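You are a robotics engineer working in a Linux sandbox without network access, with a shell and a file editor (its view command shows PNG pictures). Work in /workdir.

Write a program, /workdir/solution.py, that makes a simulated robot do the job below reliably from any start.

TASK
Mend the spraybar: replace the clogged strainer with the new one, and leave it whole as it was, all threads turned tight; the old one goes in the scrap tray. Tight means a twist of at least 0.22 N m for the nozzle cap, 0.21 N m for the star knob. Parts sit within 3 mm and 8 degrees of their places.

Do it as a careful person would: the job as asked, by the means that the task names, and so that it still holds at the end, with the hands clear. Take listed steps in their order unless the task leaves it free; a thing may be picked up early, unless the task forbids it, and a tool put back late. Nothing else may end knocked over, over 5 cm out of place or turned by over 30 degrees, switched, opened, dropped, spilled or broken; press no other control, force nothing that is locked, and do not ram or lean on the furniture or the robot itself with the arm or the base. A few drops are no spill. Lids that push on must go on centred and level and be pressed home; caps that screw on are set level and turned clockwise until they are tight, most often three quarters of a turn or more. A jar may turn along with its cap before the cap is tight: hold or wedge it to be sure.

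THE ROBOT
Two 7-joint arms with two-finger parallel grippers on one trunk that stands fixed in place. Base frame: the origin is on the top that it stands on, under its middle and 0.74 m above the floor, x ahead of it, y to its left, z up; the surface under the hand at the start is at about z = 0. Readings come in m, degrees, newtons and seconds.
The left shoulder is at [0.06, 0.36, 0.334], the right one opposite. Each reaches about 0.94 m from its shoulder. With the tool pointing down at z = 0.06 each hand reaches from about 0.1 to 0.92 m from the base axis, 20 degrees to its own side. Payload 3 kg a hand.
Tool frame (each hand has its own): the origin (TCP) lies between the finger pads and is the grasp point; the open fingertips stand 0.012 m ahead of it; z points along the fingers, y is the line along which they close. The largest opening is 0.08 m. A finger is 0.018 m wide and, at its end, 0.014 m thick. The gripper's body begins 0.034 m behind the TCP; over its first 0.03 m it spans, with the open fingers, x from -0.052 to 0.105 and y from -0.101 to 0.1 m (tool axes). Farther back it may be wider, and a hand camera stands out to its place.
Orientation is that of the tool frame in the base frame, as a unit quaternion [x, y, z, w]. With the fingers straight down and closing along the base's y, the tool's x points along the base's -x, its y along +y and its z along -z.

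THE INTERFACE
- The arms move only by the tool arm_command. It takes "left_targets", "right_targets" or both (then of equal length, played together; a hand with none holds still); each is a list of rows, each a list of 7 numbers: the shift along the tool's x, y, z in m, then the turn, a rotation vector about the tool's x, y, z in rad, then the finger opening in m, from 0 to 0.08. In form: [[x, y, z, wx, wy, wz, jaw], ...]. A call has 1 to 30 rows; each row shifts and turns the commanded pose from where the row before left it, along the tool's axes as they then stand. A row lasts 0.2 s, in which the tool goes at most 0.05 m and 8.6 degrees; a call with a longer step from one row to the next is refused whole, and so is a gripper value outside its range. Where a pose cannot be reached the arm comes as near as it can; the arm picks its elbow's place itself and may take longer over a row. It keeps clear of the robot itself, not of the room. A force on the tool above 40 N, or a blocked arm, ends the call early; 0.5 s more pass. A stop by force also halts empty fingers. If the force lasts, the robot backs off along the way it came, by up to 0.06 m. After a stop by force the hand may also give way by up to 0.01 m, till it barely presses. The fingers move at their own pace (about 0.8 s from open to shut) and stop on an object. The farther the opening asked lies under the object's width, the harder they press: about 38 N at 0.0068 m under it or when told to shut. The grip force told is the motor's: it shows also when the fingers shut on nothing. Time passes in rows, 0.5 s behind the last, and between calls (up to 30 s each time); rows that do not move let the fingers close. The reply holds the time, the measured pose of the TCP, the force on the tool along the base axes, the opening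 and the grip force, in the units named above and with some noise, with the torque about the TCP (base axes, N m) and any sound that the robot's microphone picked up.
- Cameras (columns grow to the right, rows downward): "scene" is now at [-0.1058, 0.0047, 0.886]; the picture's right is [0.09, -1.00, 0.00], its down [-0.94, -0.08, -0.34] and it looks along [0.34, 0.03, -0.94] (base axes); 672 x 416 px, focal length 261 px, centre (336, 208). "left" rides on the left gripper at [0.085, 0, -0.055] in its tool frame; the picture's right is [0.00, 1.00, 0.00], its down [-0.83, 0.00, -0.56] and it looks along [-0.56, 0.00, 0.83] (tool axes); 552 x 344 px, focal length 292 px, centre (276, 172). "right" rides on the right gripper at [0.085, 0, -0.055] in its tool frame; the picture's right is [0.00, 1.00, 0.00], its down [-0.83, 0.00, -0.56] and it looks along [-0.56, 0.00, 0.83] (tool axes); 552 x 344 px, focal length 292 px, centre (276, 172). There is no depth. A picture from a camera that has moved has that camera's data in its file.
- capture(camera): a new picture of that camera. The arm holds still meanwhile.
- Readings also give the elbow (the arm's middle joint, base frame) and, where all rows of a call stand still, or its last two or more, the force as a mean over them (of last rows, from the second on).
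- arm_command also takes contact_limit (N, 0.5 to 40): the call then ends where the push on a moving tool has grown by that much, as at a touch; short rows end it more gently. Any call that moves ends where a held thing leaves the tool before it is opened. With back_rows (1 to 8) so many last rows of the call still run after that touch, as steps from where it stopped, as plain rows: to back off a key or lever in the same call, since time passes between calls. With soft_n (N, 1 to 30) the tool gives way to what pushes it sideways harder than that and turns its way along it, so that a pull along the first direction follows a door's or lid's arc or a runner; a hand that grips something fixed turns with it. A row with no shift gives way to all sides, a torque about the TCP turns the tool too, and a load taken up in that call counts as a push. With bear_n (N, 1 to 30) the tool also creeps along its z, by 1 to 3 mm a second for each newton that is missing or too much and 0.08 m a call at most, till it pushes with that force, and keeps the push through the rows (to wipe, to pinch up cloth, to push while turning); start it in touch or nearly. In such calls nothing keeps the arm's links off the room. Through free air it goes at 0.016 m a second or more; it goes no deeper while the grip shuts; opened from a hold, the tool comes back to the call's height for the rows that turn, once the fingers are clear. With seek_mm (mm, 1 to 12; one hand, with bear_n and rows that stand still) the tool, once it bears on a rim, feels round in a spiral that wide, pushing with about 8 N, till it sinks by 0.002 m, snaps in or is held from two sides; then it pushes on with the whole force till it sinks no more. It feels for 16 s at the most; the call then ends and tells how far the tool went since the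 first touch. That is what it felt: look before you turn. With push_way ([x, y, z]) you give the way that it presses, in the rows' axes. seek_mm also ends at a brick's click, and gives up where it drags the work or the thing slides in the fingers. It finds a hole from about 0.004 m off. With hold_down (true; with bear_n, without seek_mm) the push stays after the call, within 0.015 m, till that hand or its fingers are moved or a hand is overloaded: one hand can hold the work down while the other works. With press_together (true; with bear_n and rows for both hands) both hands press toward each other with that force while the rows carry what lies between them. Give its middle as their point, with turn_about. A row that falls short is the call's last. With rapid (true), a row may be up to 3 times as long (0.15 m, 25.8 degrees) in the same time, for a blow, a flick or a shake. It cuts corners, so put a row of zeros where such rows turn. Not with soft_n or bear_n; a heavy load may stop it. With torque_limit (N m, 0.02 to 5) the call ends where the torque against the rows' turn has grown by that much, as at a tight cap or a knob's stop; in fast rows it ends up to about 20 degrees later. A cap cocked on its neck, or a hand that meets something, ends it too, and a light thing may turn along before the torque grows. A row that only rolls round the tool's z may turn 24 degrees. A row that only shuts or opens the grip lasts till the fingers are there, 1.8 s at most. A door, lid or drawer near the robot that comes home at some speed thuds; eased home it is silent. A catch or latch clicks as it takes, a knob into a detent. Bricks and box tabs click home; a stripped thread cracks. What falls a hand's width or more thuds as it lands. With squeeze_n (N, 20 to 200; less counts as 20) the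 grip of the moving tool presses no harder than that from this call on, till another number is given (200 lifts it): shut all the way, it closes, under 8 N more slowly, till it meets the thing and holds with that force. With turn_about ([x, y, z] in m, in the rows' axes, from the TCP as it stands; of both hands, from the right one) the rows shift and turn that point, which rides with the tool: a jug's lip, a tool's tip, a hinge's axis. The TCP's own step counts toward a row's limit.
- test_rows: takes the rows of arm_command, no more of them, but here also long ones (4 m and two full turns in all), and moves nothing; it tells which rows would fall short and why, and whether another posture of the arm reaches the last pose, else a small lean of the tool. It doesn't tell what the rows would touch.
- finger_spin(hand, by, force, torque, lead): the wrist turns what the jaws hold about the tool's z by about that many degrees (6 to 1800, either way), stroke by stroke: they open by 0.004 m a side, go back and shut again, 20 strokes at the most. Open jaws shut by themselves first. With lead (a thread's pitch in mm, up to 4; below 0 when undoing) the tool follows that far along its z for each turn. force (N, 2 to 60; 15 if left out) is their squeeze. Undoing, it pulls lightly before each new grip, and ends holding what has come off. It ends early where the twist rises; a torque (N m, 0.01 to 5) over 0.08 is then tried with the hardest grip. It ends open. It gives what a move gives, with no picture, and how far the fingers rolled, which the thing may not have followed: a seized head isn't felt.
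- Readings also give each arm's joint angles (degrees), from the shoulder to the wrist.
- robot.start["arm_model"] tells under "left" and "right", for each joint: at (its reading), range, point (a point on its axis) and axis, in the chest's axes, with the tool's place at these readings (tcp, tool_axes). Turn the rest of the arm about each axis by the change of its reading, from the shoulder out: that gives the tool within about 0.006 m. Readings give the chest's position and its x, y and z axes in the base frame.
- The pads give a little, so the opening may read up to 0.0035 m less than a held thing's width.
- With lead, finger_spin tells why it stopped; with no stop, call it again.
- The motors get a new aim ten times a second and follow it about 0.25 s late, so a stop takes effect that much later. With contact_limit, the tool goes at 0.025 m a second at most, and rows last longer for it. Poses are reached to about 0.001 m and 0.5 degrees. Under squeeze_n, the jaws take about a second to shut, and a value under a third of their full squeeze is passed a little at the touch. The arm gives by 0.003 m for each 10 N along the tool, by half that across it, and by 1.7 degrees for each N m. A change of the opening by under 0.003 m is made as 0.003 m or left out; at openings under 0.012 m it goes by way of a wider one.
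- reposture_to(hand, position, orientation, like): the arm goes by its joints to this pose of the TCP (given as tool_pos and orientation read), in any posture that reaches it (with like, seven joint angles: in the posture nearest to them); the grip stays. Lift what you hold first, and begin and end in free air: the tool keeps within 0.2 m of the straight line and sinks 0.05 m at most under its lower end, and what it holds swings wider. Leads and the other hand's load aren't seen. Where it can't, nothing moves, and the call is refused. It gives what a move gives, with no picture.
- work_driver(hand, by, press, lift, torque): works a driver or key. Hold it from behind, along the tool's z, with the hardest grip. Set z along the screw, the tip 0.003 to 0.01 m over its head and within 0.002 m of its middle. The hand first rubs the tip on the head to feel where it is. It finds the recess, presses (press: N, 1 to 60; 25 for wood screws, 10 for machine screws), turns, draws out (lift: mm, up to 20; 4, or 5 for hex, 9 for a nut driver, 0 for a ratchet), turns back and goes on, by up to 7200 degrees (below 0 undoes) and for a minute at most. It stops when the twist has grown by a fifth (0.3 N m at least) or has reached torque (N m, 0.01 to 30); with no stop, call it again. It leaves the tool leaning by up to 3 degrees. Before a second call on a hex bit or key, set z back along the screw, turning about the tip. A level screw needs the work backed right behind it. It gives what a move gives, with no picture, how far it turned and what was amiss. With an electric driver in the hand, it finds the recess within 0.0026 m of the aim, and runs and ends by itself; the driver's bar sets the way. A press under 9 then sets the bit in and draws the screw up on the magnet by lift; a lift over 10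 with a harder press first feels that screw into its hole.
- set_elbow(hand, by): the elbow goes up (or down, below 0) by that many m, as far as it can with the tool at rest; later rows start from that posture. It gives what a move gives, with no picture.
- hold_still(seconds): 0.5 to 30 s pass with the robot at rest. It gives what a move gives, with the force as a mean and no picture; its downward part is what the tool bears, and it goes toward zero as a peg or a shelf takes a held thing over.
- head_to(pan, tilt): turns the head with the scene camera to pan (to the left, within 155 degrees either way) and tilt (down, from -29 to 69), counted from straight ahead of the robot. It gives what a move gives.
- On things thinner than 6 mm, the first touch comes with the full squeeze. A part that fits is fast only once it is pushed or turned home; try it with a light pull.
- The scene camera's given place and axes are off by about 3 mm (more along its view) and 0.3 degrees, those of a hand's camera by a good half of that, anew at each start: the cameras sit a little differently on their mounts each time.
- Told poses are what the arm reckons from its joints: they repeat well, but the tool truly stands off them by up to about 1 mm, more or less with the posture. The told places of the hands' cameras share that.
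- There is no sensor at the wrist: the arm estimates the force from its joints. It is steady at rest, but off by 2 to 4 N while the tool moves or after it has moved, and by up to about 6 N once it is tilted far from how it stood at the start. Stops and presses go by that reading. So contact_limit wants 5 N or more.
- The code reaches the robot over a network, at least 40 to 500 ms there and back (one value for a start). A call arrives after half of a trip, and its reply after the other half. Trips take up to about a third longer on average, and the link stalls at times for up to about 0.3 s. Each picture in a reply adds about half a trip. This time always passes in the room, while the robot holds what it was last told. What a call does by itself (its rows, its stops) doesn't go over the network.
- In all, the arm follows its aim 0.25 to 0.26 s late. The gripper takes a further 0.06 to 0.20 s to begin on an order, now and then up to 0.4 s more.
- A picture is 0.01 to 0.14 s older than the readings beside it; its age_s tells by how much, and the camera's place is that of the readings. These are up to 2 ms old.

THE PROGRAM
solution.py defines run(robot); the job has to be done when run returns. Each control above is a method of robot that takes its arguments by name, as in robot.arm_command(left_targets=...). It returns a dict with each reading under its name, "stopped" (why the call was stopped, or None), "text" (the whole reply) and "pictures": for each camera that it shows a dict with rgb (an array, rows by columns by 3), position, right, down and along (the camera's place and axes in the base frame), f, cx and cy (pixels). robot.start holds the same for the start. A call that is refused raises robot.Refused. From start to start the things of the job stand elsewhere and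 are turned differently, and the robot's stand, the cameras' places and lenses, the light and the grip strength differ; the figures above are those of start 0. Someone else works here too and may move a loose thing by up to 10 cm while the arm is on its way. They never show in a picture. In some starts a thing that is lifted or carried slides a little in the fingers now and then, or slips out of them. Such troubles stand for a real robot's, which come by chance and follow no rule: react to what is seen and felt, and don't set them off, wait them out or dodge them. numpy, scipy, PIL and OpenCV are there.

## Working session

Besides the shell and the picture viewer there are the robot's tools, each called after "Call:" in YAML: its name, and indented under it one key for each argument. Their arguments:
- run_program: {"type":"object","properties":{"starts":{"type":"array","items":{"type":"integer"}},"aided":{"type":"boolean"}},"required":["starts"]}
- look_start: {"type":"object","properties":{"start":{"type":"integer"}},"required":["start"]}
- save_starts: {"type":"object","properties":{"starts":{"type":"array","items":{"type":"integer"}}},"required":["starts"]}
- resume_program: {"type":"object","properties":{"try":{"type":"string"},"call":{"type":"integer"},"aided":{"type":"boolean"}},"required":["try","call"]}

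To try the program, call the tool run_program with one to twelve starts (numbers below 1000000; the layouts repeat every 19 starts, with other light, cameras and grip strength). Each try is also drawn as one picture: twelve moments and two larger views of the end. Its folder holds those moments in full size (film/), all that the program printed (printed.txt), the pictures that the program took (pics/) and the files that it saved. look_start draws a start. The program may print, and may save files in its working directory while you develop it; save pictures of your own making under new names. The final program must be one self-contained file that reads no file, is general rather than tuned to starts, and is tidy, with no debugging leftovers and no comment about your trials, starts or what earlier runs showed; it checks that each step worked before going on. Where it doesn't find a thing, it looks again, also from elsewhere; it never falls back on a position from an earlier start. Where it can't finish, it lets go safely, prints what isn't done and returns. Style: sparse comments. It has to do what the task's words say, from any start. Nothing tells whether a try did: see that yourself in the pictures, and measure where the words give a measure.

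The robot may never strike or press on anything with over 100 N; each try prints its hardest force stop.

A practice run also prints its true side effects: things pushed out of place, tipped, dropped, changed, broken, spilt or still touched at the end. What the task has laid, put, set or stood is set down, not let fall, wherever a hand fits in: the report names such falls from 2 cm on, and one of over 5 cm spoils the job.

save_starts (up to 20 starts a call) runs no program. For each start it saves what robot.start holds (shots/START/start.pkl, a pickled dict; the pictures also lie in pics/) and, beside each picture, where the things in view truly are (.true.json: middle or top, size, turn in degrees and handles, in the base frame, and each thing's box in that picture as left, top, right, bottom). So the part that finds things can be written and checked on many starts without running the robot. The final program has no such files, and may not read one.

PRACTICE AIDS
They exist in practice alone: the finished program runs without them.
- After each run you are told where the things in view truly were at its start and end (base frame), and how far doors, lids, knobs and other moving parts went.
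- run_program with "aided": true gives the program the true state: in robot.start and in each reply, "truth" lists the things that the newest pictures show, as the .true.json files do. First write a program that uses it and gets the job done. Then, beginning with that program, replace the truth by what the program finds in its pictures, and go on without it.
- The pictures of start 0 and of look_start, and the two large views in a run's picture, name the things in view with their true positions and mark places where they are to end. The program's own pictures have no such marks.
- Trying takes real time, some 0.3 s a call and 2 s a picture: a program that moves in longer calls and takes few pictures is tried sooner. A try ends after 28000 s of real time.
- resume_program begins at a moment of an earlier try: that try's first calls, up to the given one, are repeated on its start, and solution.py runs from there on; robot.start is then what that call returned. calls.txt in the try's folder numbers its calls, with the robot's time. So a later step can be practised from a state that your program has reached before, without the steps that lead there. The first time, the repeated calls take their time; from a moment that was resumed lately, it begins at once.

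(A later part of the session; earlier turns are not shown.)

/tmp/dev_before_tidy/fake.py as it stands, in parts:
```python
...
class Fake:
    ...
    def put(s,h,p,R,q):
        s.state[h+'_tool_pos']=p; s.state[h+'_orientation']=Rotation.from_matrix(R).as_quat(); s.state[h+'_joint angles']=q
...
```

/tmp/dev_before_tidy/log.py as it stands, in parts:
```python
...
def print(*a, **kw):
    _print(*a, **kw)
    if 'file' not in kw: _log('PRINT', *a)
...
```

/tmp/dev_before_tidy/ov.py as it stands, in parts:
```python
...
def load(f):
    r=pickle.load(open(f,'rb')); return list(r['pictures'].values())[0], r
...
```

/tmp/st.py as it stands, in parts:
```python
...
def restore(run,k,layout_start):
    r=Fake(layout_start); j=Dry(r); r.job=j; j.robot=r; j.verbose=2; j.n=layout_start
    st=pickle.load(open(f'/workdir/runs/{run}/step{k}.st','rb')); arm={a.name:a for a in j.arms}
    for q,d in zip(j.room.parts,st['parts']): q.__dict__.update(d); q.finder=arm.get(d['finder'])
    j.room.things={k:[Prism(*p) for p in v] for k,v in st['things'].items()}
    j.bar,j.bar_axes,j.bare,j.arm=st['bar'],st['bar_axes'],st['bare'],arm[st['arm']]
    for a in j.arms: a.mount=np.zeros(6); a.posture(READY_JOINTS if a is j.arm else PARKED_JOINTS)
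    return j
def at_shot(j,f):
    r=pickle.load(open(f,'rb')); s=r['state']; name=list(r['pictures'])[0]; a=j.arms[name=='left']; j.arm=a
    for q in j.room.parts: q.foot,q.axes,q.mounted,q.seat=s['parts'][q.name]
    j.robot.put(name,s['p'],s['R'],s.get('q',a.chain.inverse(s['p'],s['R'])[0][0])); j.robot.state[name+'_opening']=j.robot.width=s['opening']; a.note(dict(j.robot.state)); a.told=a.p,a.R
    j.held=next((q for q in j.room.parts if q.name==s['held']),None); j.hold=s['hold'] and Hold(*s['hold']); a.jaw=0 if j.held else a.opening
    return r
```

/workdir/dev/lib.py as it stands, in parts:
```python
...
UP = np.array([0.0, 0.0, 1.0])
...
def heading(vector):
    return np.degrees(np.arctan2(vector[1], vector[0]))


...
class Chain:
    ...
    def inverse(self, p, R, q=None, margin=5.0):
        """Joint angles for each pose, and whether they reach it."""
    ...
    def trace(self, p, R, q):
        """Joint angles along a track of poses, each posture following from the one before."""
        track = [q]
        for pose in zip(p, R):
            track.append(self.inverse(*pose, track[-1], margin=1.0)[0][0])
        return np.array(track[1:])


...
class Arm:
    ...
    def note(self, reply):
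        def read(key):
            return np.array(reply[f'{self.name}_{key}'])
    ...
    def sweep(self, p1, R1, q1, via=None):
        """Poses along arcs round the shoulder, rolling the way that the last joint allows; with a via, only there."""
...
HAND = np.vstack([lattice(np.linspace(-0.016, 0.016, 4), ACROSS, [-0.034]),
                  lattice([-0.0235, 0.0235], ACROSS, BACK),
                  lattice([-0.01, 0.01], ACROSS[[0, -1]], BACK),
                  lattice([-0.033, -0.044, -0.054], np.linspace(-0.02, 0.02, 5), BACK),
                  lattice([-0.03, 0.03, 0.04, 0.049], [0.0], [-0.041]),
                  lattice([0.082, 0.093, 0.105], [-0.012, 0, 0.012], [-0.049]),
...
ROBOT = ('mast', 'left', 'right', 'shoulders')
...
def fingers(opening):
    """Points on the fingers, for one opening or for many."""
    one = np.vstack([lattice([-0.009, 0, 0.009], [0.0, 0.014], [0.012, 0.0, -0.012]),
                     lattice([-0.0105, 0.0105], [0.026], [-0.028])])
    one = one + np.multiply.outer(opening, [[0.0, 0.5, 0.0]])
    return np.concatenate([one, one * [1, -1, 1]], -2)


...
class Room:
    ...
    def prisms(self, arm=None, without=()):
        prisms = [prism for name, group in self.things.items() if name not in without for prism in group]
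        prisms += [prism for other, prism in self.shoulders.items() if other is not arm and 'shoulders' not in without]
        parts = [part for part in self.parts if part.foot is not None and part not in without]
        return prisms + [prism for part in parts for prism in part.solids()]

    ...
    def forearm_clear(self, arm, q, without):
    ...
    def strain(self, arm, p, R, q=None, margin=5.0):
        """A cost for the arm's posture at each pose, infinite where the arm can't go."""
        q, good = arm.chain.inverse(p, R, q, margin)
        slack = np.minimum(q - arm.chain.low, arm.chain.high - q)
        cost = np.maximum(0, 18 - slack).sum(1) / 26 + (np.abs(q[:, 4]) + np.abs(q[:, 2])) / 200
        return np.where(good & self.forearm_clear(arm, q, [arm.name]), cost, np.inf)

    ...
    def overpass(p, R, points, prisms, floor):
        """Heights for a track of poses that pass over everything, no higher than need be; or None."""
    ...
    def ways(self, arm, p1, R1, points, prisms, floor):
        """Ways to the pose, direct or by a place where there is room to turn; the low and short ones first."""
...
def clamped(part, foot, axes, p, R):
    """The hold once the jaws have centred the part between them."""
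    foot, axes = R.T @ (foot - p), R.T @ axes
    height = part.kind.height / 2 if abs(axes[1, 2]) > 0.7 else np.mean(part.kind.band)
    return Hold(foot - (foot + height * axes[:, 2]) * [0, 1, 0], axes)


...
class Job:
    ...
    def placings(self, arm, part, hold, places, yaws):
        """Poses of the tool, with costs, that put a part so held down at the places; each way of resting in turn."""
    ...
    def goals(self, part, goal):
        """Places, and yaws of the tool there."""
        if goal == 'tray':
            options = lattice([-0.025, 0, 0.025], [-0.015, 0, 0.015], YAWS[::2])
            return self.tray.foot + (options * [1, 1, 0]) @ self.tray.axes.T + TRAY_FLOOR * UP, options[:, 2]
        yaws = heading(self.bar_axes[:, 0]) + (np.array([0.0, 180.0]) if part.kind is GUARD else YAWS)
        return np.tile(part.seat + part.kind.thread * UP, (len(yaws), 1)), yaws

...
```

```bash
cd /workdir/dev; sed -n 290,472p job.py
```

```text
                    known[key] = self.placings(arm, part, hold, *self.goals(part, goal))[2].min()
            total[k] = cost[k] + known.get(key, np.inf)
        return total + 1.5 * (goal == 'seat' and arm is not part.finder)

    def fitting_grips(self, part, tight, failed=()):
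        """Poses and openings of the grips that the fingers have room for, and their costs for each arm."""
        p, R, jaw, cost = grips(part, tight)
        cost = cost + sum(2.0 * (swing(R, bad) < 10) for bad in failed)
        prisms, least = self.room.prisms(without=[part]), 0.001 if tight else 0.004
        if not part.mounted:
            cost += tightness(clearance(p, R, fingers(jaw), prisms), least)
        fits = np.flatnonzero(np.isfinite(cost))
        if len(fits) > 600:
            fits = fits[np.argsort(cost[fits] + tightness(clearance(p[fits], R[fits], HAND, prisms), least))[:1500]]
        p, R, jaw, cost = p[fits], R[fits], jaw[fits], cost[fits]
        return p, R, jaw, {arm: cost + self.rate(arm, p, R, HAND, [part], least) for arm in self.arms if len(fits)}

    def hover(self, part, goal, failed):
        """Goes over the part; gives a grip's pose and opening, whether it is tight and whether it suits the goal."""
        for tight in (False, True):
            p, R, jaw, costs = self.fitting_grips(part, tight, failed)
            for aim in dict.fromkeys([None if tight and goal == 'seat' else goal, None]):
                options = {arm: self.onward(arm, part, p, R, cost, aim) for arm, cost in costs.items()}
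                k = self.go_best(p, R, options, HOVER, jaw + 0.018 * (not tight))
                if k is not None:
                    return p[k], R[k], jaw[k], tight, aim == goal
        return None

    def prospect(self, part, p, R, goal):
        """What it would cost to take the held part up again for its goal, once it is put down from that pose."""
        part.foot, part.axes = p + R @ self.hold.foot, R @ self.hold.axes
        p, R, _, costs = self.fitting_grips(part, False)
        return min([60.0] + [self.onward(arm, part, p, R, cost, aim).min() + 6 * (aim is None)
                             for arm, cost in costs.items() for aim in (goal, None)])

    def take(self, part, goal, wanted):
        """Grips a part and lifts it clear; tells whether this grip will do for the goal."""
        if part.mounted and part.kind.thread:
            self.unscrew(part)
            return goal is None
        failed, searched = [], False
        for _ in range(14):
            if part.foot is None:
                self.search(part)
            grip = self.hover(part, goal, failed)
            if grip is None:
                self.make_room(part, wanted)
                continue
            (p, R, jaw, tight, direct), arm, foot, axes = grip, self.arm, part.foot, part.axes
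            seen = part.mounted or self.spot(part, [arm.look()], 0.15)
            if not (seen or searched):
                self.search(part)
                searched = True
            elif np.linalg.norm(part.foot - foot) < 0.004 and swing(part.axes, axes) < 9:
                change = about_z(heading((part.axes @ axes.T)[:, 0]))
                if self.grip(part, part.foot + change @ (p - foot), change @ R, jaw):
                    if tight or not part.standing:
                        self.look_at_hold((0.003, 0.0015, 0.005, 12))
                    return direct
                failed.append(R)
                searched = False
                if not seen and len(failed) > 1:
                    self.decoys.append(part.prism())
                if part.mounted or not seen:
                    self.search(part)
        raise Trouble(f'could not grip the {part.name}')

    def grip(self, part, p, R, jaw):
        """Goes down and shuts the fingers; tells whether they hold the part."""
        arm = self.arm
        arm.move(p + HOVER / 2 * arm.back, R, jaw=jaw)
        if arm.move(p, step=0.004, contact_limit=12):
            arm.settle(p, R)
            arm.move(p, jaw=0.0, squeeze_n=40 if part.kind is GUARD else 25)
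            if arm.opening > 0.75 * (part.kind.width if part.standing else min(part.kind.width, part.kind.height)):
                self.grasped(part, clamped(part, part.foot, part.axes, arm.p, arm.R))
                return True
            arm.move(p, jaw=jaw)
        arm.withdraw()
        return False

    def make_room(self, part, wanted):
        """Moves a part that has been put down close by out of the way, or else the part itself."""
        others = [other for other in self.room.loose(but=part) if other not in (self.old, self.tray, self.block)]
        gaps = [distance(part.middle * [1, 1, 0], [other.prism()]) for other in others]
        if not wanted and min(gaps, default=1) < 0.05:
            with suppress(Trouble):
                return self.bring(others[np.argmin(gaps)], None, wanted=part)
        if self.held or part.mounted or not self.drag(part):
            raise Trouble(f'no hand fits at the {part.name}')

    def drag(self, part):
        """Draws a part into the open with a fingertip on its top; tells whether a hand got there."""
        moves = np.vstack([circle(length, 0.0, 16) for length in (0.06, 0.03)])
        skin = part.foot + part.skin @ part.axes.T
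        swept = skin + np.linspace(0.1, 1, 10)[:, None, None, None] * moves[:, None]
        gaps = distance(swept, self.room.prisms(without=[part]))
        rolling = np.linalg.norm(np.cross(moves, part.axes[:, 2]), axis=1) * (not part.standing)
        merit = (gaps[-1].min(1) + gaps[-1].mean(1)) / 2 - 0.5 * (gaps == 0).mean((0, 2)) - 0.5 * rolling
        p, R, jaw, cost = touches(part)
        points = np.concatenate([np.tile(HAND, (len(p), 1, 1)), fingers(jaw)], 1)
        start = {arm: cost + self.rate(arm, p, R, points, [part], 0.002) for arm in self.arms}
        for move in moves[np.argsort(-merit)[:12]]:
            costs = {arm: cost.copy() for arm, cost in start.items()}
            for arm, cost in costs.items():
                for share in np.linspace(1, 0.25, 4):
                    fits = np.flatnonzero(np.isfinite(cost))
                    cost[fits] += self.rate(arm, p[fits] + share * move, R[fits], points[fits], [part], 0.002) / 4
            k = self.go_best(p, R, costs, 0.015, jaw)
            if k is not None:
                arm = self.arm
                arm.move(p[k] - 0.004 * UP, step=0.002, contact_limit=8)
                pressed = arm.p - 0.0015 * UP
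                arm.follow([(pressed, R[k]), (pressed + move, R[k])], step=0.005, contact_limit=20)
                part.foot = part.foot + (arm.p - p[k]) * [1, 1, 0]
                arm.withdraw()
                self.search(part)
                return True
        return False

    def grasped(self, part, hold):
        self.held, self.hold = part, hold
        height = self.held_pose()[0][2]
        rise = part.kind.seat + part.kind.entry - height if height > 0.04 else 0.006
        part.mounted = False
        self.arm.shift((max(rise, 0.006) + 0.008) * UP, step=0.008)
        self.feel_hold()

    def held_pose(self):
        return self.arm.p + self.arm.R @ self.hold.foot, self.arm.R @ self.hold.axes

    def feel_hold(self):
        arm, part = self.arm, self.held
        if part and ('left the tool' in arm.reply['text'] or arm.opening < min(part.kind.width, part.kind.height) / 2):
            part.foot, part.axes = self.held_pose()
            part.flatten()
            self.held = None
            raise Lost(f'the {part.name} slipped out')

    def look_at_hold(self, leeway=(0.0015, 0.0015, 0.012, 6)):
        """Notes how the held part has slid and swung in the fingers."""
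        arm, part = self.arm, self.held
        across = unit(np.cross(UP, arm.R[:, 1]))
        frame = np.array([across, arm.R[:, 1], np.cross(across, arm.R[:, 1])]).T
        before = self.held_pose()
        leeway = np.multiply(leeway, [1, 1, 1, 0.5 if part.kind is GUARD else 1])
        match, foot, axes = refine(arm.look(), part, *before, frame, leeway)
        if match > 0.45:
            if swing(axes, before[1]) < (1 if part.kind is GUARD else 4):
                foot, axes = foot + (axes - before[1])[:, 2] * part.kind.height / 2, before[1]
            self.hold = clamped(part, foot, axes, arm.p, arm.R)

    def turn_over(self, part):
        """Passes the held guard to the other hand, which takes it from its far side."""
        giver = self.arm
        taker = self.arms[giver is self.arms[0]]
        self.home()
        taker.posture(READY_JOINTS)
        R = {arm: about_x(-90 * arm.chain.side) @ facing(0) for arm in self.arms}
        arrived = giver.move(MEETING, R[giver], step=0.02)
        self.feel_hold()
        self.look_at_hold()
        foot, axes = self.held_pose()
        foot, axes = foot + GUARD.height * axes[:, 2], axes @ about_x(180)
        p = foot + GUARD.grip * axes[:, 2] + (giver.p[0] - foot[0] - 0.028) * axes[:, 0] / axes[0, 0]
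        if (arrived and taker.move(p + 0.05 * axes[:, 2], R[taker], step=0.02, jaw=0.075)
                and taker.move(p, step=0.004, contact_limit=10)):
            taker.settle(p, R[taker])
            taker.move(p, jaw=0.0, squeeze_n=40)
            if abs(taker.opening - GUARD.width) < 0.004:
                giver.move(giver.told[0], jaw=0.075)
                giver, taker = taker, giver
                self.arm, self.hold, part.overturned = giver, clamped(part, foot, axes, giver.p, giver.R), False
        taker.move(taker.told[0], jaw=0.075)
        taker.shift(-0.06 * taker.R[:, 2], step=0.01)
        for arm in (taker, giver):
            arm.move(*arm.ready, step=0.02)
        taker.posture(PARKED_JOINTS)
        self.feel_hold()
        giver.posture(READY_JOINTS)

    # Setting down
```

```bash
cd /workdir/dev; cat log.py; cat /tmp/res.sh /tmp/lg.sh /tmp/st.py; ls ../runs/044_start223 | head -40
```

```text
import pickle, sys, time, traceback, os, re
np.set_printoptions(precision=4, suppress=True, linewidth=250)
_LOG = open('log.txt', 'w')
_print = print
def print(*a, **kw):
    _print(*a, **kw)
    if 'file' not in kw: _log('PRINT', *a)
_S = dict(job=None, calls=0, drop=None, keep=True)
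_TRUE = {'right knob': 'star knob', 'left knob': 'star knob', 'guard': 'nozzle guard', 'cap': 'nozzle cap', 'tip': 'brass tip',
         'clogged strainer': 'clogged strainer', 'new strainer': 'new strainer', 'tray': 'scrap tray', 'block': 'strainer block'}
def _log(*a):
    print('[%d %4.0f]' % (_S['calls'], max(arm.reply['t'] for arm in _S['job'].arms)), *a, file=_LOG, flush=True)
def _truth(part, middle):
    c = [t for t in _S.get('truth') or [] if t['name'] == _TRUE[part.name] and 'centre' in t]
    return min(c, key=lambda t: np.linalg.norm(t['centre'] - middle), default=None)
def _cmp(part, foot, axes):
    m = foot + axes[:, 2] * part.kind.height / 2; t = _truth(part, m)
    lean = '%.0f' % np.degrees(np.arccos(np.clip(axes[2, 2], -1, 1)))
    return 'lean ' + lean if t is None else 'err %s lean %s/%s' % (((t['centre'] - m) * 1e3).round(1), lean, t['tilt'])
class _Robot:
    def __init__(self, robot): self._r = robot; self.start = robot.start; self.Refused = robot.Refused
    def __getattr__(self, name):
        def call(**kw):
            job = _S['job']
            if name == 'arm_command' and _S['drop'] is not None and job.held and sys._getframe(3).f_code.co_name == 'go':
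                key = job.arm.name + '_targets'; rows = kw[key]
                if len(rows) > 5:
                    k = max(2, int(_S['drop'] * len(rows))); _S['drop'] = None
                    self._r.arm_command(**{key: rows[:k] + [[0.0] * 6 + [job.arm.opening + 0.01]] * 2}); _S['calls'] += 1
                    r = self._r.arm_command(**{key: [[0.0] * 7]}); _S['calls'] += 1
                    _log('DROPPED', job.held.name, np.array(r[job.arm.name + '_tool_pos']))
                    return dict(r, stopped='dropped')
            r = getattr(self._r, name)(**kw); _S['calls'] += 1
            if name == 'capture':
                arm = job.arms[kw['camera'] == 'left']; _S['truth'] = r.get('truth')
                why = sys._getframe(2).f_code.co_name
                r['state'] = dict(q=arm.q, p=arm.p, R=arm.R, opening=arm.opening, gain=arm.gain, mount=arm.mount, held=job.held and job.held.name, hold=job.hold and tuple(job.hold),
                                  parts={q.name: (q.foot, q.axes, q.mounted, q.seat) for q in job.room.parts}, bar=(job.bar, job.bar_axes))
                pickle.dump(r, open('s%03d_%s.pkl' % (_S['calls'], why), 'wb'))
            elif name == 'test_rows':
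                if 'fall short' in r['text']: _log('   ? test', r['text'][r['text'].find('('):][:110])
            else:
                odd = [l[:90] for l in r['text'].split('\n') if not l.startswith(('t:', 'left_', 'right_', 'chest', 'head pan', 'left joints', 'right joints', 'stops so far', 'hardest press', 'strokes'))]
                if name == 'finger_spin': _log('   spin', kw['by'], 'z %.4f -> %.4f' % (job.arm.p[2], r[kw['hand'] + '_tool_pos'][2]), odd)
                elif odd and not (sys._getframe(4).f_code.co_name == 'lower' and 'as much as was asked' in odd[0] and len(odd) == 1):
                    _log('   !', *(sys._getframe(k).f_code.co_name for k in (3, 4)), odd)
                    if 'leant' in r['text'] or 'blocked' in r['text']: pickle.dump(({k: v for k, v in r.items() if k != 'pictures'}, kw, job.arm.told, job.arm.q, _state(job)), open('odd%d.pk' % _S['calls'], 'wb')); _log('     q', r[job.arm.name + '_joint angles'], 'p', r[job.arm.name + '_tool_pos'], r[job.arm.name + '_elbow'])
            return r
        return call
def _wrap(name, after):
    inner = getattr(Job, name)
    def outer(self, *a, **kw):
        out = inner(self, *a, **kw); after(self, out, *a, **kw); return out
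    outer.__name__ = name
    setattr(Job, name, outer)
def _pose(arm): return '%s %s yaw %.0f tilt %.0f roll %.0f' % (arm.name[0], arm.p.round(3), heading([arm.R[1, 1], -arm.R[0, 1]]), np.degrees(np.arcsin(arm.R[2, 0])), np.degrees(np.arcsin(arm.R[2, 1])))
_wrap('spot', lambda s, out, part, views, within=0: (out or part not in (s.tray, s.block)) and _log('spot', part.name, out, *((part.foot.round(3), _cmp(part, part.foot, part.axes) if len(views) == 1 else '') if out else ())))
_wrap('spot_guard', lambda s, out, *a: _log('spot_guard', out, *((s.guard.foot.round(3), 'yaw %.1f' % heading(s.guard.axes[:, 0]), _cmp(s.guard, s.guard.foot, s.guard.axes)) if out else ())))
_gg = gauge_guard
def gauge_guard(views, edges, foot, axes):
    r = _gg(views, edges, foot, axes); _log('gauge', len(views), foot.round(3), '-> %.2f' % r[0], r[1].round(3), r[2][2].round(3), _cmp(_S['job'].guard, *r[1:])); return r
_wrap('spot_on_seat', lambda s, out, part, view: _log('on seat', part.name, out, *(('dz %.1f' % ((part.foot[2] - part.seat[2]) * 1e3), _cmp(part, part.foot, part.axes)) if out else ())))
_wrap('look_at_hold', lambda s, out, *a: _log('hold', s.held.name, _pose(s.arm), 'op %.4f dz %.1f' % (s.arm.opening, (s.hold.foot[2] - s.held.kind.grip) * 1e3), _cmp(s.held, *s.held_pose())))
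_wrap('calibrate', lambda s, out, knob: _log('calibrated', s.arm.name, s.arm.mount is not None and (s.arm.mount[:3] * 1e3).round(1), knob.seat))
_wrap('hover', lambda s, out, part, *a: _log('hover', part.name, out and (_pose(s.arm), 'jaw %.3f' % out[2], 'TIGHT' * out[3], 'relay' * (not out[4]))))
_wrap('lower', lambda s, out, part, *a: abs(out) > 0.002 and _log('lowered', part.name, 'short by %.1f' % (out * 1e3)))
_wrap('turn_over', lambda s, out, part: _log('TURNED OVER', not part.overturned, _pose(s.arm), s.arm.opening))
_wrap('drag', lambda s, out, part: _log('DRAG', part.name, out))
_wrap('seat', lambda s, out, part: out or _log('SEAT FAILED', part.name))
_wrap('tighten', lambda s, out, part: _log('tight', part.name, out))
_follow = Arm.follow
def follow(self, poses, *a, **kw):
    q0, told = self.q, self.told
    ok = _follow(self, poses, *a, **kw)
    if ok and sys._getframe(1).f_code.co_name == 'go': _S.setdefault('ways', []).append((self.name, q0, told, poses, self.q)); pickle.dump(_S['ways'], open('ways.pk', 'wb'))
    return ok
Arm.follow = follow
def _state(job):
    P = lambda x: None if x is None else tuple(x)
    return dict(parts=[{k: (v.name if k == 'finder' and v else v) for k, v in q.__dict__.items() if k in ('foot', 'axes', 'mounted', 'seat', 'finder', 'overturned')} for q in job.room.parts],
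                things={k: [tuple(p) for p in v] for k, v in job.room.things.items()}, bar=job.bar, bar_axes=job.bar_axes, bare=job.bare, arm=job.arm and job.arm.name,
                arms=[(a.gain, a.mount, a.jaw) for a in job.arms], calls=_S['calls'])
def _restore(job, st):
    arm = {a.name: a for a in job.arms}
    for q, d in zip(job.room.parts, st['parts']): q.__dict__.update(d); q.finder = arm.get(d['finder'])
    job.room.things = {k: [Prism(*p) for p in v] for k, v in st['things'].items()}
    job.bar, job.bar_axes, job.bare, job.arm = st['bar'], st['bar_axes'], st['bare'], arm[st['arm']]
    for a, (a.gain, a.mount, a.jaw) in zip(job.arms, st['arms']): pass
    _S['calls'] = st['calls']
_steps = Job.steps
def _dev_steps(job):
    steps, first = _steps(job), 0
    if RESUME:
        _restore(job, pickle.load(open('/workdir/runs/%s/step%d.st' % RESUME, 'rb'))); first = RESUME[1]
    def do(k, name, f):
        pickle.dump(_state(job), open('step%d.st' % k, 'wb')); _log('== STEP', k, name)
        if DROP and job.rng.random() < DROP.get(k, 0): _S['drop'] = job.rng.uniform(0.15, 0.95)
        f(); _S['drop'] = None
    return PLAN(job, [(name, partial(do, k, name, f)) for k, (name, f) in enumerate(steps)][first:])
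Job.steps = _dev_steps
RESUME, DROP, PLAN = None, None, lambda job, steps: steps
_run = run
def run(robot):
    init = Job.__init__
    def keep(self, r):
        _S['job'] = self; init(self, r); self.rng = np.random.default_rng(int(abs(np.sum(r.start['pictures']['scene']['position'])) * 1e6) if 'scene' in r.start['pictures'] else 0)
    Job.__init__ = keep
    t = time.process_time()
    try: _run(_Robot(robot))
    except Exception as e: traceback.print_exc(file=_LOG); print('CRASH', repr(e))
    _log('cpu %.0f s' % (time.process_time() - t))
# res.sh RUN STEP NSTEPS [extra python]
echo "RESUME=('$1',$2); PLAN=lambda job, steps: steps[:$3]
$4" > /workdir/dev/x_res.py; sh /workdir/dev/build.sh x_res.py; grep -a "== STEP $2 " /workdir/runs/$1/log.txt
# compact log: lg.sh run [grep -v pattern]
grep -v "spin \|calibrated\|? test\|on seat .* True\|PRINT the" runs/$1/log.txt | sed 's/  */ /g; s/\[ /[/g; s/ \]/]/g' | awk '{k=$3" "$4" "$5" "$NF; if ($0 ~ /spot .* False$/) {n++; next} if (n) {print "   (" n " x spot False)"; n=0} print}' | cut -c1-${2:-150}
import sys; sys.path.insert(0,'/workdir/dev')
from fake import *
def restore(run,k,layout_start):
    r=Fake(layout_start); j=Dry(r); r.job=j; j.robot=r; j.verbose=2; j.n=layout_start
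    st=pickle.load(open(f'/workdir/runs/{run}/step{k}.st','rb')); arm={a.name:a for a in j.arms}
    for q,d in zip(j.room.parts,st['parts']): q.__dict__.update(d); q.finder=arm.get(d['finder'])
    j.room.things={k:[Prism(*p) for p in v] for k,v in st['things'].items()}
    j.bar,j.bar_axes,j.bare,j.arm=st['bar'],st['bar_axes'],st['bare'],arm[st['arm']]
    for a in j.arms: a.mount=np.zeros(6); a.posture(READY_JOINTS if a is j.arm else PARKED_JOINTS)
    return j
def at_shot(j,f):
    r=pickle.load(open(f,'rb')); s=r['state']; name=list(r['pictures'])[0]; a=j.arms[name=='left']; j.arm=a
    for q in j.room.parts: q.foot,q.axes,q.mounted,q.seat=s['parts'][q.name]
    j.robot.put(name,s['p'],s['R'],s.get('q',a.chain.inverse(s['p'],s['R'])[0][0])); j.robot.state[name+'_opening']=j.robot.width=s['opening']; a.note(dict(j.robot.state)); a.told=a.p,a.R
    j.held=next((q for q in j.room.parts if q.name==s['held']),None); j.hold=s['hold'] and Hold(*s['hold']); a.jaw=0 if j.held else a.opening
    return r
calls.txt
film
film.png
log.txt
pics
printed.txt
s006_survey.pkl
s008_survey.pkl
s013_survey.pkl
s015_survey.pkl
s021_calibrate.pkl
s024_calibrate.pkl
s027_calibrate.pkl
s030_calibrate.pkl
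s055_look_at_hold.pkl
s064_set_down.pkl
s074_calibrate.pkl
s078_calibrate.pkl
s081_calibrate.pkl
s084_calibrate.pkl
s109_look_at_hold.pkl
s118_set_down.pkl
s135_look_at_hold.pkl
s144_set_down.pkl
s148_view_of.pkl
s153_straddle.pkl
s170_look_at_hold.pkl
s179_set_down.pkl
s199_look_at_hold.pkl
s208_set_down.pkl
s227_discard.pkl
s229_look_at_hold.pkl
s238_set_down.pkl
s250_take.pkl
s256_look_at_hold.pkl
s265_look_at_hold.pkl
s271_set_down.pkl
s274_take.pkl
s285_look_at_hold.pkl
s294_is_home.pkl
```

```bash
cd /workdir; awk '/STEP 11/{f=1} f' runs/044_start223/log.txt | head -40 | cut -c1-220; echo; awk '/STEP 11/{f=1} f' runs/044_start232/log.txt | head -40 | cut -c1-220; sed -n 364,395p runs/044_start223/calls.txt | cut -c1-160
```

```text
[364 1074] == STEP 11 fit the left knob
[366 1080] hover left knob ('r [0.341 0.201 0.051] yaw -30 tilt 0 roll -0', 'jaw 0.043', '', '')
[367 1080] spot left knob True [0.34  0.201 0.   ] err [-0.3 -0.7  0. ] lean 0/0
[375 1092] SEAT FAILED left knob
[384 1106] hold left knob r [0.34  0.201 0.034] yaw -30 tilt 0 roll -0 op 0.0311 dz 0.8 err [-0.1  0.   0.1] lean 0/0
[393 1118] spot left knob True [0.341 0.2   0.   ] err [-0.   0.1  0. ] lean 0/0
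[395 1122] hover left knob ('r [0.34  0.2   0.051] yaw -30 tilt -0 roll 0', 'jaw 0.043', '', '')
[396 1122] spot left knob True [0.341 0.2   0.   ] err [-0.   0.1  0. ] lean 0/0
[404 1133] SEAT FAILED left knob
[413 1146] hold left knob r [0.341 0.2   0.031] yaw -31 tilt -0 roll 0 op 0.0311 dz -0.3 err [-0.2 -0.7  0.3] lean 0/0
[422 1159] spot left knob True [0.341 0.2   0.   ] err [ 0.2 -0.1  0. ] lean 0/0
[424 1162] hover left knob ('r [0.341 0.2   0.05 ] yaw -30 tilt -0 roll 0', 'jaw 0.043', '', '')
[425 1162] spot left knob True [0.341 0.2   0.   ] err [0.3 0.  0. ] lean 0/0
[430 1170] SEAT FAILED left knob
[439 1184] hold left knob r [0.341 0.2   0.031] yaw -30 tilt -0 roll 0 op 0.0311 dz -0.2 err [-0.6  0.4 -0.2] lean 0/0
[448 1196] spot left knob True [0.34  0.201 0.   ] err [0.5 0.2 0. ] lean 0/0
[450 1200] hover left knob ('r [0.34 0.2  0.05] yaw -30 tilt -0 roll 0', 'jaw 0.043', '', '')
[451 1200] spot left knob True [0.34  0.201 0.   ] err [0.4 0.2 0. ] lean 0/0
[459 1211] SEAT FAILED left knob
[468 1226] hold left knob r [0.34  0.2   0.032] yaw -30 tilt 0 roll -0 op 0.0311 dz 0.1 err [ 0.5 -0.4 -0.4] lean 0/0
[477 1238] spot left knob True [0.34 0.2  0.  ] err [-0.5 -0.5  0. ] lean 0/0
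[479 1241] hover left knob ('r [0.34  0.2   0.051] yaw -30 tilt -0 roll -0', 'jaw 0.043', '', '')
[480 1241] spot left knob True [0.34 0.2  0.  ] err [-0.3 -0.7  0. ] lean 0/0
[488 1252] SEAT FAILED left knob
[497 1267] hold left knob r [0.34  0.2   0.033] yaw -30 tilt -0 roll 0 op 0.0311 dz 0.6 err [ 0.6 -0.2 -0.2] lean 0/0
[506 1279] spot left knob True [0.341 0.2   0.   ] err [ 0.4 -0.1  0. ] lean 0/0
[508 1282] hover left knob ('r [0.341 0.2   0.051] yaw -30 tilt -0 roll 0', 'jaw 0.043', '', '')
[509 1282] spot left knob True [0.341 0.2   0.   ] err [ 0.5 -0.1  0. ] lean 0/0
[517 1294] SEAT FAILED left knob
[526 1308] hold left knob r [0.339 0.2   0.031] yaw -30 tilt 0 roll 0 op 0.0311 dz -0.5 err [ 0.9 -0.2  0.4] lean 0/0
[535 1320] spot left knob True [0.341 0.201 0.   ] err [-0.  -0.6  0. ] lean 0/0
[537 1324] hover left knob ('r [0.34 0.2  0.05] yaw -30 tilt -0 roll -0', 'jaw 0.043', '', '')
[538 1324] spot left knob True [0.341 0.201 0.   ] err [ 0.1 -0.9  0. ] lean 0/0
[546 1335] SEAT FAILED left knob
[555 1348] hold left knob r [0.34  0.2   0.031] yaw -31 tilt -0 roll -0 op 0.0311 dz -0.4 err [ 0.7 -0.   0.5] lean 0/0
[564 1361] spot left knob True [0.34 0.2  0.  ] err [ 0.1 -0.1  0. ] lean 0/0
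[566 1364] hover left knob ('r [0.34  0.2   0.051] yaw -30 tilt 0 roll -0', 'jaw 0.043', '', '')
[567 1364] spot left knob True [0.34 0.2  0.  ] err [-0.2 -0.1  0. ] lean 0/0
[575 1375] SEAT FAILED left knob
[584 1390] hold left knob r [0.341 0.2   0.031] yaw -30 tilt -0 roll -0 op 0.0311 dz -0.0 err [ 0.3  0.4 -0.2] lean 0/0

[425 1051] == STEP 11 fit the left knob
[427 1056] hover left knob ('r [0.202 0.2   0.05 ] yaw 0 tilt -0 roll -0', 'jaw 0.043', '', '')
[428 1056] spot left knob True [0.202 0.201 0.   ] err [-1.8 -1.   0. ] lean 0/0
[436 1064] SEAT FAILED left knob
[440 1076] hold left knob r [0.2   0.2   0.032] yaw 0 tilt 0 roll 0 op 0.0315 dz -0.2 err [-1.7 -0.8 -0.5] lean 0/0
[449 1086] spot left knob True [0.2 0.2 0. ] err [-0.8 -0.4  0. ] lean 0/0
[451 1088] hover left knob ('r [0.2   0.2   0.051] yaw 0 tilt 0 roll 0', 'jaw 0.043', '', '')
[452 1088] spot left knob True [0.2   0.201 0.   ] err [-0.8 -0.5  0. ] lean 0/0
[460 1097] SEAT FAILED left knob
[464 1108] hold left knob r [0.202 0.2   0.033] yaw -0 tilt 0 roll -0 op 0.0313 dz 0.0 err [-0.4 -0.7 -1.2] lean 0/0
[473 1118] spot left knob True [0.201 0.201 0.   ] err [-2.1 -1.4  0. ] lean 0/0
[475 1120] hover left knob ('r [0.201 0.2   0.051] yaw -0 tilt 0 roll -0', 'jaw 0.043', '', '')
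[476 1120] spot left knob True [0.2   0.201 0.   ] err [-1.2 -1.2  0. ] lean 0/0
[484 1128] SEAT FAILED left knob
[488 1140] hold left knob r [0.2   0.2   0.032] yaw -1 tilt 0 roll 0 op 0.0313 dz -0.7 err [-0.7 -0.5 -1. ] lean 0/0
[497 1150] spot left knob True [0.201 0.2   0.   ] err [-1.6 -1.1  0. ] lean 0/0
[499 1152] hover left knob ('r [0.2  0.2  0.05] yaw -1 tilt 0 roll -0', 'jaw 0.043', '', '')
[500 1152] spot left knob True [0.201 0.2   0.   ] err [-1.8 -1.3  0. ] lean 0/0
[508 1161] SEAT FAILED left knob
[512 1173] hold left knob r [0.2   0.2   0.033] yaw -0 tilt 0 roll 0 op 0.0313 dz 0.2 err [-1.5 -1.1 -0.6] lean 0/0
[521 1182] spot left knob True [0.201 0.2   0.   ] err [-1.5 -1.1  0. ] lean 0/0
[523 1184] hover left knob ('r [0.2   0.2   0.051] yaw -1 tilt 0 roll -0', 'jaw 0.043', '', '')
[524 1184] spot left knob True [0.201 0.2   0.   ] err [-1.7 -1.3  0. ] lean 0/0
[532 1193] SEAT FAILED left knob
[536 1205] hold left knob r [0.199 0.2   0.032] yaw -1 tilt -0 roll -0 op 0.0313 dz -0.4 err [-0.9 -0.4 -0.7] lean 0/0
[545 1214] spot left knob True [0.201 0.2   0.   ] err [-1.8 -0.4  0. ] lean 0/0
[547 1216] hover left knob ('r [0.2   0.2   0.051] yaw -1 tilt 0 roll 0', 'jaw 0.043', '', '')
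[548 1216] spot left knob True [0.201 0.2   0.   ] err [-2.1 -0.5  0. ] lean 0/0
[556 1225] SEAT FAILED left knob
[560 1237] hold left knob r [0.202 0.2   0.032] yaw -1 tilt 0 roll 0 op 0.0313 dz -0.5 err [-1.3 -1.2 -0.6] lean 0/0
[569 1246] spot left knob True [0.2 0.2 0. ] err [-1.6 -0.8  0. ] lean 0/0
[571 1248] hover left knob ('r [0.2   0.199 0.051] yaw -1 tilt 0 roll 0', 'jaw 0.043', '', '')
[572 1248] spot left knob True [0.2 0.2 0. ] err [-1.7 -0.8  0. ] lean 0/0
[580 1258] SEAT FAILED left knob
[584 1269] hold left knob r [0.2   0.2   0.032] yaw -1 tilt 0 roll 0 op 0.0313 dz -0.3 err [-1.  -0.5 -0.2] lean 0/0
[593 1278] spot left knob True [0.201 0.2   0.   ] err [-1.  -1.1  0. ] lean 0/0
[595 1281] hover left knob ('r [0.201 0.2   0.051] yaw -1 tilt 0 roll 0', 'jaw 0.043', '', '')
[596 1281] spot left knob True [0.201 0.2   0.   ] err [-1.2 -1.   0. ] lean 0/0
[604 1289] SEAT FAILED left knob
[608 1300] hold left knob r [0.2   0.2   0.033] yaw -1 tilt 0 roll 0 op 0.0313 dz -0.3 err [-1.4 -0.9  0.1] lean 0/0
364 1074.5 s capture
365 1075.3 s test_rows
366 1080.2 s arm_command
367 1080.5 s capture
368 1082.4 s arm_command
369 1084.3 s arm_command
370 1085.4 s arm_command
371 1086.4 s arm_command
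372 1087.6 s arm_command
373 1088.6 s arm_command
374 1090.3 s arm_command
375 1091.6 s arm_command
376 1095.4 s test_rows
377 1100.2 s test_rows
378 1101.3 s test_rows
379 1102.0 s test_rows
380 1103.0 s test_rows
381 1103.7 s test_rows
382 1104.3 s test_rows
383 1105.9 s arm_command
384 1106.3 s capture
385 1107.6 s arm_command
386 1108.6 s arm_command
387 1109.7 s arm_command
388 1110.8 s arm_command
389 1112.6 s arm_command
390 1115.2 s arm_command
391 1116.6 s arm_command
392 1118.3 s arm_command
393 1118.7 s capture
394 1119.9 s test_rows
395 1121.6 s arm_command
```

```bash
cd /workdir; export OMP_NUM_THREADS=1; cat > /tmp/k1.py <<'E'
exec(open('/tmp/st.py').read())
import glob
for run,lay,f in (('044_start223',14,'s367_take.pkl'),('044_start232',4,'s428_take.pkl')):
    j=restore(run,11,lay); at_shot(j,f'/workdir/runs/{run}/{f}')
    arm=j.arm; part=j.knobs[1]
    print(run,'q',arm.q,'seat',part.seat,'finder',part.finder.name, 'bar',j.bar,heading(j.bar_axes[:,0]))
    p=arm.p-0.035*UP; hold=clamped(part,part.foot,part.axes,p,arm.R); j.held,j.hold=part,hold
    p=p+0.014*UP; q=arm.chain.trace(p[None],arm.R[None],arm.q)[0]; j.robot.put(arm.name,p,arm.R,q); arm.note(dict(j.robot.state)); arm.told=arm.p,arm.R; arm.opening=0.031
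    places,yaws=j.goals(part,'seat'); P,R,cost=j.placings(arm,part,hold,places,yaws)
    print('costs',cost.round(1))
    for k in np.argsort(cost)[:3]:
        if not np.isfinite(cost[k]): break
        p1=P[k]+0.017*UP; q1=arm.chain.inverse(p1,R[k])[0][0]; print(' k',k,'yaw',yaws[k].round(),'q1',q1.round())
        pts=np.vstack([HAND,fingers(0.031),hold.foot+part.skin@hold.axes.T]); prisms=j.room.prisms(arm,[part])
        pp,RR,seeds=arm.sweep(p1,R[k],q1); z=j.room.overpass(pp,RR,pts,prisms,0.018)
        if z is None: print('  no overpass'); continue
        pp=np.c_[pp[:,:2],z]; print('  z',z.round(3)); print('  strain',j.room.strain(arm,pp,RR,seeds,margin=1.0).round(1))
        tr=arm.chain.trace(pp,RR,arm.q); print('  clear',j.room.forearm_clear(arm,tr,ROBOT).astype(int), tr[-1].round())
E
python /tmp/k1.py 2>&1 | cut -c1-220
```

```text
044_start223 q [-71.1 -54.4 130.2 104.7  55.6  49.3  61. ] seat [0.209 0.188 0.096] finder right bar [0.21 0.   0.  ] 90.15723711811262
costs [0.  0.  0.  0.  0.  0.  0.  0.  0.  0.  0.  0.  0.2 0.6 inf 0.6 0.1 0.  0.  0.  0.  0.  0.  0. ]
 k 23 yaw 435.0 q1 [ 75.  20.  -0. 123.  -0.  37.  -0.]
  z [0.045 0.063 0.072 0.073 0.073 0.074 0.099 0.124 0.128 0.134 0.138 0.138 0.138 0.138 0.137]
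  strain [inf inf inf inf inf inf inf inf 0.4 0.3 0.3 0.2 0.1 0.1 0. ]
  clear [1 1 1 1 1 1 1 1 1 1 1 1 1 1 1] [-61. -28. 135. 122.  30.  42. -21.]
 k 11 yaw 255.0 q1 [  75.   20.    0.  124.    0.   36. -180.]
  z [0.045 0.062 0.072 0.072 0.072 0.072 0.072 0.072 0.072 0.068 0.078 0.078 0.088 0.088 0.088 0.099 0.124 0.124 0.124 0.124 0.124 0.124 0.128 0.128 0.128 0.132 0.132 0.138 0.138 0.138 0.138 0.138 0.138
 0.138 0.137 0.137 0.136]
  strain [inf inf inf inf inf inf inf inf inf inf inf inf inf inf inf inf inf inf inf 0.4 0.4 0.4 0.4 0.3 0.3 0.3 0.3 0.2 0.2 0.2 0.1 0.1 0.1 0.1 0.  0.  0. ]
  clear [1 1 1 1 1 1 1 1 1 1 1 1 1 1 1 1 1 1 1 1 1 1 1 1 1 1 1 1 1 1 1 1 1 1 1 1 1] [ -94.  -20.  169.  124.    7.   36. -185.]
 k 22 yaw 420.0 q1 [ 75.  20.   0. 123.   0.  37.  14.]
  z [0.045 0.063 0.073 0.073 0.074 0.099 0.124 0.128 0.134 0.138 0.138 0.138 0.137]
  strain [inf inf inf inf inf inf inf 0.4 0.3 0.2 0.1 0.1 0. ]
  clear [1 1 1 1 1 1 1 1 1 1 1 1 1] [-58. -29. 132. 122.  33.  43.  -7.]
044_start232 q [-60.3 -43.7 137.  116.8  47.5  39.1  45.1] seat [0.311 0.288 0.096] finder right bar [0.31 0.1  0.  ] 89.80309113836928
costs [0.1 0.1 0.1 0.1 0.1 0.1 0.1 0.1 0.1 0.1 0.1 0.1 0.4 0.8 0.8 0.6 0.1 0.1 0.1 0.1 0.1 0.1 0.1 0.1]
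 k 11 yaw 255.0 q1 [  69.   39.    0.   92.   -0.   50. -186.]
  z [0.103 0.128 0.143 0.143 0.143 0.143 0.143 0.143 0.143 0.143 0.142 0.127 0.124 0.124 0.124 0.124 0.124 0.124 0.124 0.127 0.127 0.127 0.127 0.127 0.13  0.131 0.137 0.137 0.137 0.137 0.137 0.137 0.137
 0.136 0.135]
  strain [inf inf inf inf inf inf inf inf inf inf inf inf inf inf inf inf 0.4 0.4 0.4 0.3 0.3 0.3 0.3 0.2 0.2 0.2 0.2 0.2 0.1 0.1 0.1 0.1 0.  0.  0. ]
  clear [1 1 1 1 1 1 1 1 1 1 1 1 1 1 1 1 1 1 1 1 1 1 1 1 1 1 1 1 1 1 1 1 1 1 1] [-108.  -39.  176.   92.    3.   50. -188.]
 k 23 yaw 435.0 q1 [69. 38.  0. 92.  0. 49. -6.]
  z [0.038 0.063 0.077 0.083 0.099 0.124 0.13  0.13  0.131 0.137 0.137 0.137 0.137]
  strain [inf inf inf inf inf inf 0.4 0.3 0.3 0.2 0.1 0.1 0. ]
  clear [1 1 1 1 1 1 1 1 1 1 1 1 1] [-83. -44. 146.  91.  30.  54. -23.]
 k 22 yaw 420.0 q1 [69. 38. -0. 92. -0. 49.  9.]
  z [0.038 0.063 0.077 0.099 0.124 0.13  0.13  0.137 0.137 0.137 0.137]
  strain [inf inf inf inf inf 0.4 0.3 0.2 0.2 0.1 0. ]
  clear [1 1 1 1 1 1 1 1 1 1 1] [-81. -45. 143.  91.  32.  54.  -9.]
```

```bash
cd /workdir; export OMP_NUM_THREADS=1; cat > /tmp/k2.py <<'E'
import pickle,glob,numpy as np
np.set_printoptions(precision=3,suppress=True,linewidth=200)
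for f in sorted(glob.glob('/workdir/runs/044_*/ways.pk')+glob.glob('/workdir/runs/038_*/ways.pk')):
    w=pickle.load(open(f,'rb'))
    q3=np.array([x[4][2] for x in w])
    print(f[14:27],len(w),'n>60',(abs(q3)>60).sum(),'n>90',(abs(q3)>90).sum(),'max',abs(q3).max())
w=pickle.load(open('/workdir/runs/044_start223/ways.pk','rb'))
for n,q0,told,poses,q in w[:48]: print(n[0],q0.round(),'->',q.round(),poses[-1][0])
s=pickle.load(open('/workdir/shots/0/start.pkl','rb')); print(s['arm_model']['right']['range'])
E
python /tmp/k2.py | cut -c1-200
```

```text
044_start222/ 57 n>60 5 n>90 4 max 138.1
044_start223/ 66 n>60 30 n>90 28 max 134.9
044_start224/ 57 n>60 1 n>90 1 max 109.8
044_start225/ 42 n>60 0 n>90 0 max 36.8
044_start226/ 42 n>60 0 n>90 0 max 56.4
044_start227/ 42 n>60 0 n>90 0 max 47.5
044_start228/ 44 n>60 0 n>90 0 max 51.1
044_start229/ 40 n>60 1 n>90 1 max 101.2
044_start230/ 42 n>60 1 n>90 0 max 73.0
044_start231/ 51 n>60 0 n>90 0 max 41.1
044_start232/ 70 n>60 45 n>90 45 max 140.3
044_start233/ 46 n>60 0 n>90 0 max 38.9
l [ 24. -35.   0. 150.   0.  65. -20.] -> [ 51.  17.  24. 123. -11.  42.   7.] [ 0.21  -0.187  0.172]
l [ 51.  17.  24. 123. -11.  42.   7.] -> [ 50.  17.  24. 123. -10.  42.   7.] [ 0.21  -0.187  0.174]
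l [ 50.  17.  24. 123. -10.  42.   7.] -> [ 36.  26.  39. 122. -26.  40. -88.] [ 0.211 -0.189  0.138]
l [ 36.  26.  39. 122. -26.  40. -88.] -> [ 69.  20.   6. 124.  -3.  36. 107.] [ 0.209 -0.188  0.138]
l [ 69.  20.   6. 124.  -3.  36. 107.] -> [ 53.  21.  21. 123. -12.  38.   8.] [ 0.211 -0.187  0.138]
l [ 53.  21.  21. 123. -12.  38.   8.] -> [ 53.  21.  21. 123. -12.  38.   8.] [ 0.21  -0.188  0.138]
l [ 77.  20.  -2. 124.   1.  36. 119.] -> [ 63.  42.   2. 104.  -2.  34.  80.] [ 0.34  -0.22   0.032]
l [ 63.  40.   2. 105.  -1.  35.  80.] -> [ 34. -35.  -8. 150.  -5.  66. -16.] [0.384 0.209 0.346]
r [ 25. -35.   0. 150.   0.  65. -20.] -> [ 51.  18.  24. 122. -11.  42.  52.] [0.211 0.189 0.172]
r [ 51.  18.  24. 122. -11.  42.  52.] -> [ 50.  18.  25. 122. -11.  42.  52.] [0.211 0.189 0.174]
r [ 50.  18.  25. 122. -11.  42.  52.] -> [  14.   42.   64.  120.  -50.   51. -177.] [0.208 0.188 0.138]
r [  14.   42.   64.  120.  -50.   51. -177.] -> [ 35.  26.  40. 122. -26.  40. -42.] [0.209 0.189 0.138]
r [ 35.  26.  40. 122. -26.  40. -42.] -> [ 53.  21.  22. 124. -13.  37.  53.] [0.21  0.187 0.138]
r [ 53.  21.  22. 124. -13.  37.  53.] -> [ 53.  21.  22. 123. -13.  37.  54.] [0.209 0.188 0.138]
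r [  13.   43.   65.  120.  -52.   51. -193.] -> [ 62.  40.   1. 108.  -0.  32.  92.] [0.34  0.2   0.032]
r [ 63.  38.   1. 109.  -0.  33.  93.] -> [ 46.  -3.  22. 158.   4.  25. -26.] [0.21  0.    0.133]
r [ 45.  -3.  23. 158.   2.  24. -24.] -> [  -4.   19.  -14.  154.   30.    9. -136.] [ 0.42  -0.52   0.032]
r [   0.   15.  -19.  155.   24.   12. -132.] -> [ 72. -18.  -4. 148.  -3.  66.  -5.] [ 0.202 -0.029  0.258]
r [ 72. -18.  -4. 148.  -3.  66.  -5.] -> [ 71.   6.  -1. 150.   1.  24.  54.] [0.21  0.045 0.114]
r [ 71.   6.  -1. 150.   1.  24.  54.] -> [ 71.   6.  -1. 150.   1.  24.  54.] [0.21  0.045 0.114]
r [ 71.   6.  -1. 150.   1.  24.  54.] -> [ 71.   7.  -1. 150.   1.  23.  54.] [0.21  0.045 0.11 ]
r [ -18.   31.   82.  146.  -51.   42. -200.] -> [   8.   34.   42.  136.  -52.   28. -123.] [0.32 0.04 0.04]
r [   5.   31.   45.  137.  -49.   29. -124.] -> [ 32.   3.  37. 151.  -5.  27.  74.] [0.21  0.045 0.135]
r [ 33.   8.  35. 150. -11.  24.  78.] -> [ 54.  25.  23. 141. -33.  18. 106.] [0.12  0.1   0.038]
r [ 57.  21.  21. 142. -24.  20. 100.] -> [ 20. -35.   5. 150.   3.  65. -23.] [ 0.384 -0.209  0.346]
l [ 25. -35.   0. 150.   0.  65. -20.] -> [ 30.  -8.  39. 165.  14.  22.  85.] [0.21  0.045 0.123]
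l [ 29.  -8.  39. 165.  14.  22.  85.] -> [ 43.  57.  45.  83. -43.  58. -82.] [ 0.234 -0.335  0.103]
l [ 44.  59.  43.  82. -44.  57. -82.] -> [ -8. -41.  29. 150.  20.  68. -38.] [0.384 0.209 0.346]
r [ 25. -35.   0. 150.   0.  65. -20.] -> [ 43.  43.  44. 127.  29. -10. -74.] [0.112 0.25  0.07 ]
r [ 44.  47.  43. 126.  27. -12. -74.] -> [ 48.  56.  24.  88.  14.  21. -68.] [0.324 0.352 0.049]
r [ 47.  54.  25.  89.  13.  22. -67.] -> [  54.   62.   26.   66.  -27.   58. -144.] [0.321 0.357 0.073]
r [  54.   65.   25.   63.  -27.   58. -144.] -> [  37.    4.   32.  150.   -4.   27. -107.] [0.21  0.045 0.127]
r [  36.    6.   32.  151.   -6.   25. -106.] -> [ 70.  20.  10. 143. -11.  18.  91.] [0.121 0.101 0.057]
r [ 72.  23.   9. 142. -13.  16.  92.] -> [ 58.   5.  11. 150.  -2.  25.  71.] [0.209 0.045 0.119]
r [ 58.   2.  12. 151.  -1.  27.  71.] -> [  27.   23.   26.  140.  -27.   22. -134.] [0.32  0.04  0.059]
r [  29.   26.   23.  138.  -31.   20. -131.] -> [  28.    2.   41.  150.   -2.   28. -109.] [0.209 0.045 0.141]
r [ 45.   6.  24. 150.  -4.  24.  32.] -> [ -43.   15.   14.  155.  -19.   12. -100.] [ 0.421 -0.521  0.051]
r [-39.  19.  10. 154. -24.   8. -97.] -> [ -9. -18.  83. 156.  36.  31. -48.] [ 0.21  -0.     0.136]
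r [ -9. -15.  83. 157.  32.  29. -45.] -> [-71. -54. 130. 105.  56.  49.  61.] [0.34  0.201 0.051]
r [-74. -55. 134. 104.  54.  46.  62.] -> [-74. -54. 134. 104.  54.  47.  62.] [0.34  0.2   0.033]
r [-72. -53. 132. 106.  53.  47.  62.] -> [-72. -53. 132. 106.  53.  47.  62.] [0.341 0.2   0.051]
r [-73. -56. 133. 104.  55.  46.  62.] -> [-73. -55. 133. 104.  55.  47.  62.] [0.34  0.2   0.032]
r [-72. -53. 132. 105.  53.  48.  62.] -> [-72. -53. 132. 105.  54.  47.  62.] [0.341 0.2   0.051]
r [-73. -56. 133. 104.  56.  46.  61.] -> [-73. -55. 133. 104.  56.  46.  61.] [0.34  0.2   0.032]
r [-71. -54. 131. 105.  54.  48.  62.] -> [-71. -54. 131. 105.  54.  48.  62.] [0.34  0.201 0.051]
r [-74. -55. 134. 104.  54.  47.  62.] -> [-74. -55. 134. 104.  54.  47.  62.] [0.34  0.2   0.032]
r [-72. -53. 132. 106.  54.  47.  62.] -> [-72. -53. 132. 105.  54.  48.  62.] [0.34  0.2   0.051]
r [-73. -55. 133. 104.  56.  47.  61.] -> [-73. -55. 133. 104.  55.  47.  61.] [0.34  0.2   0.032]
[[-164.0, 164.0], [-99.0, 99.0], [-164.0, 164.0], [6.0, 174.0], [-164.0, 164.0], [-33.0, 179.0], [-209.0, 119.0]]
```

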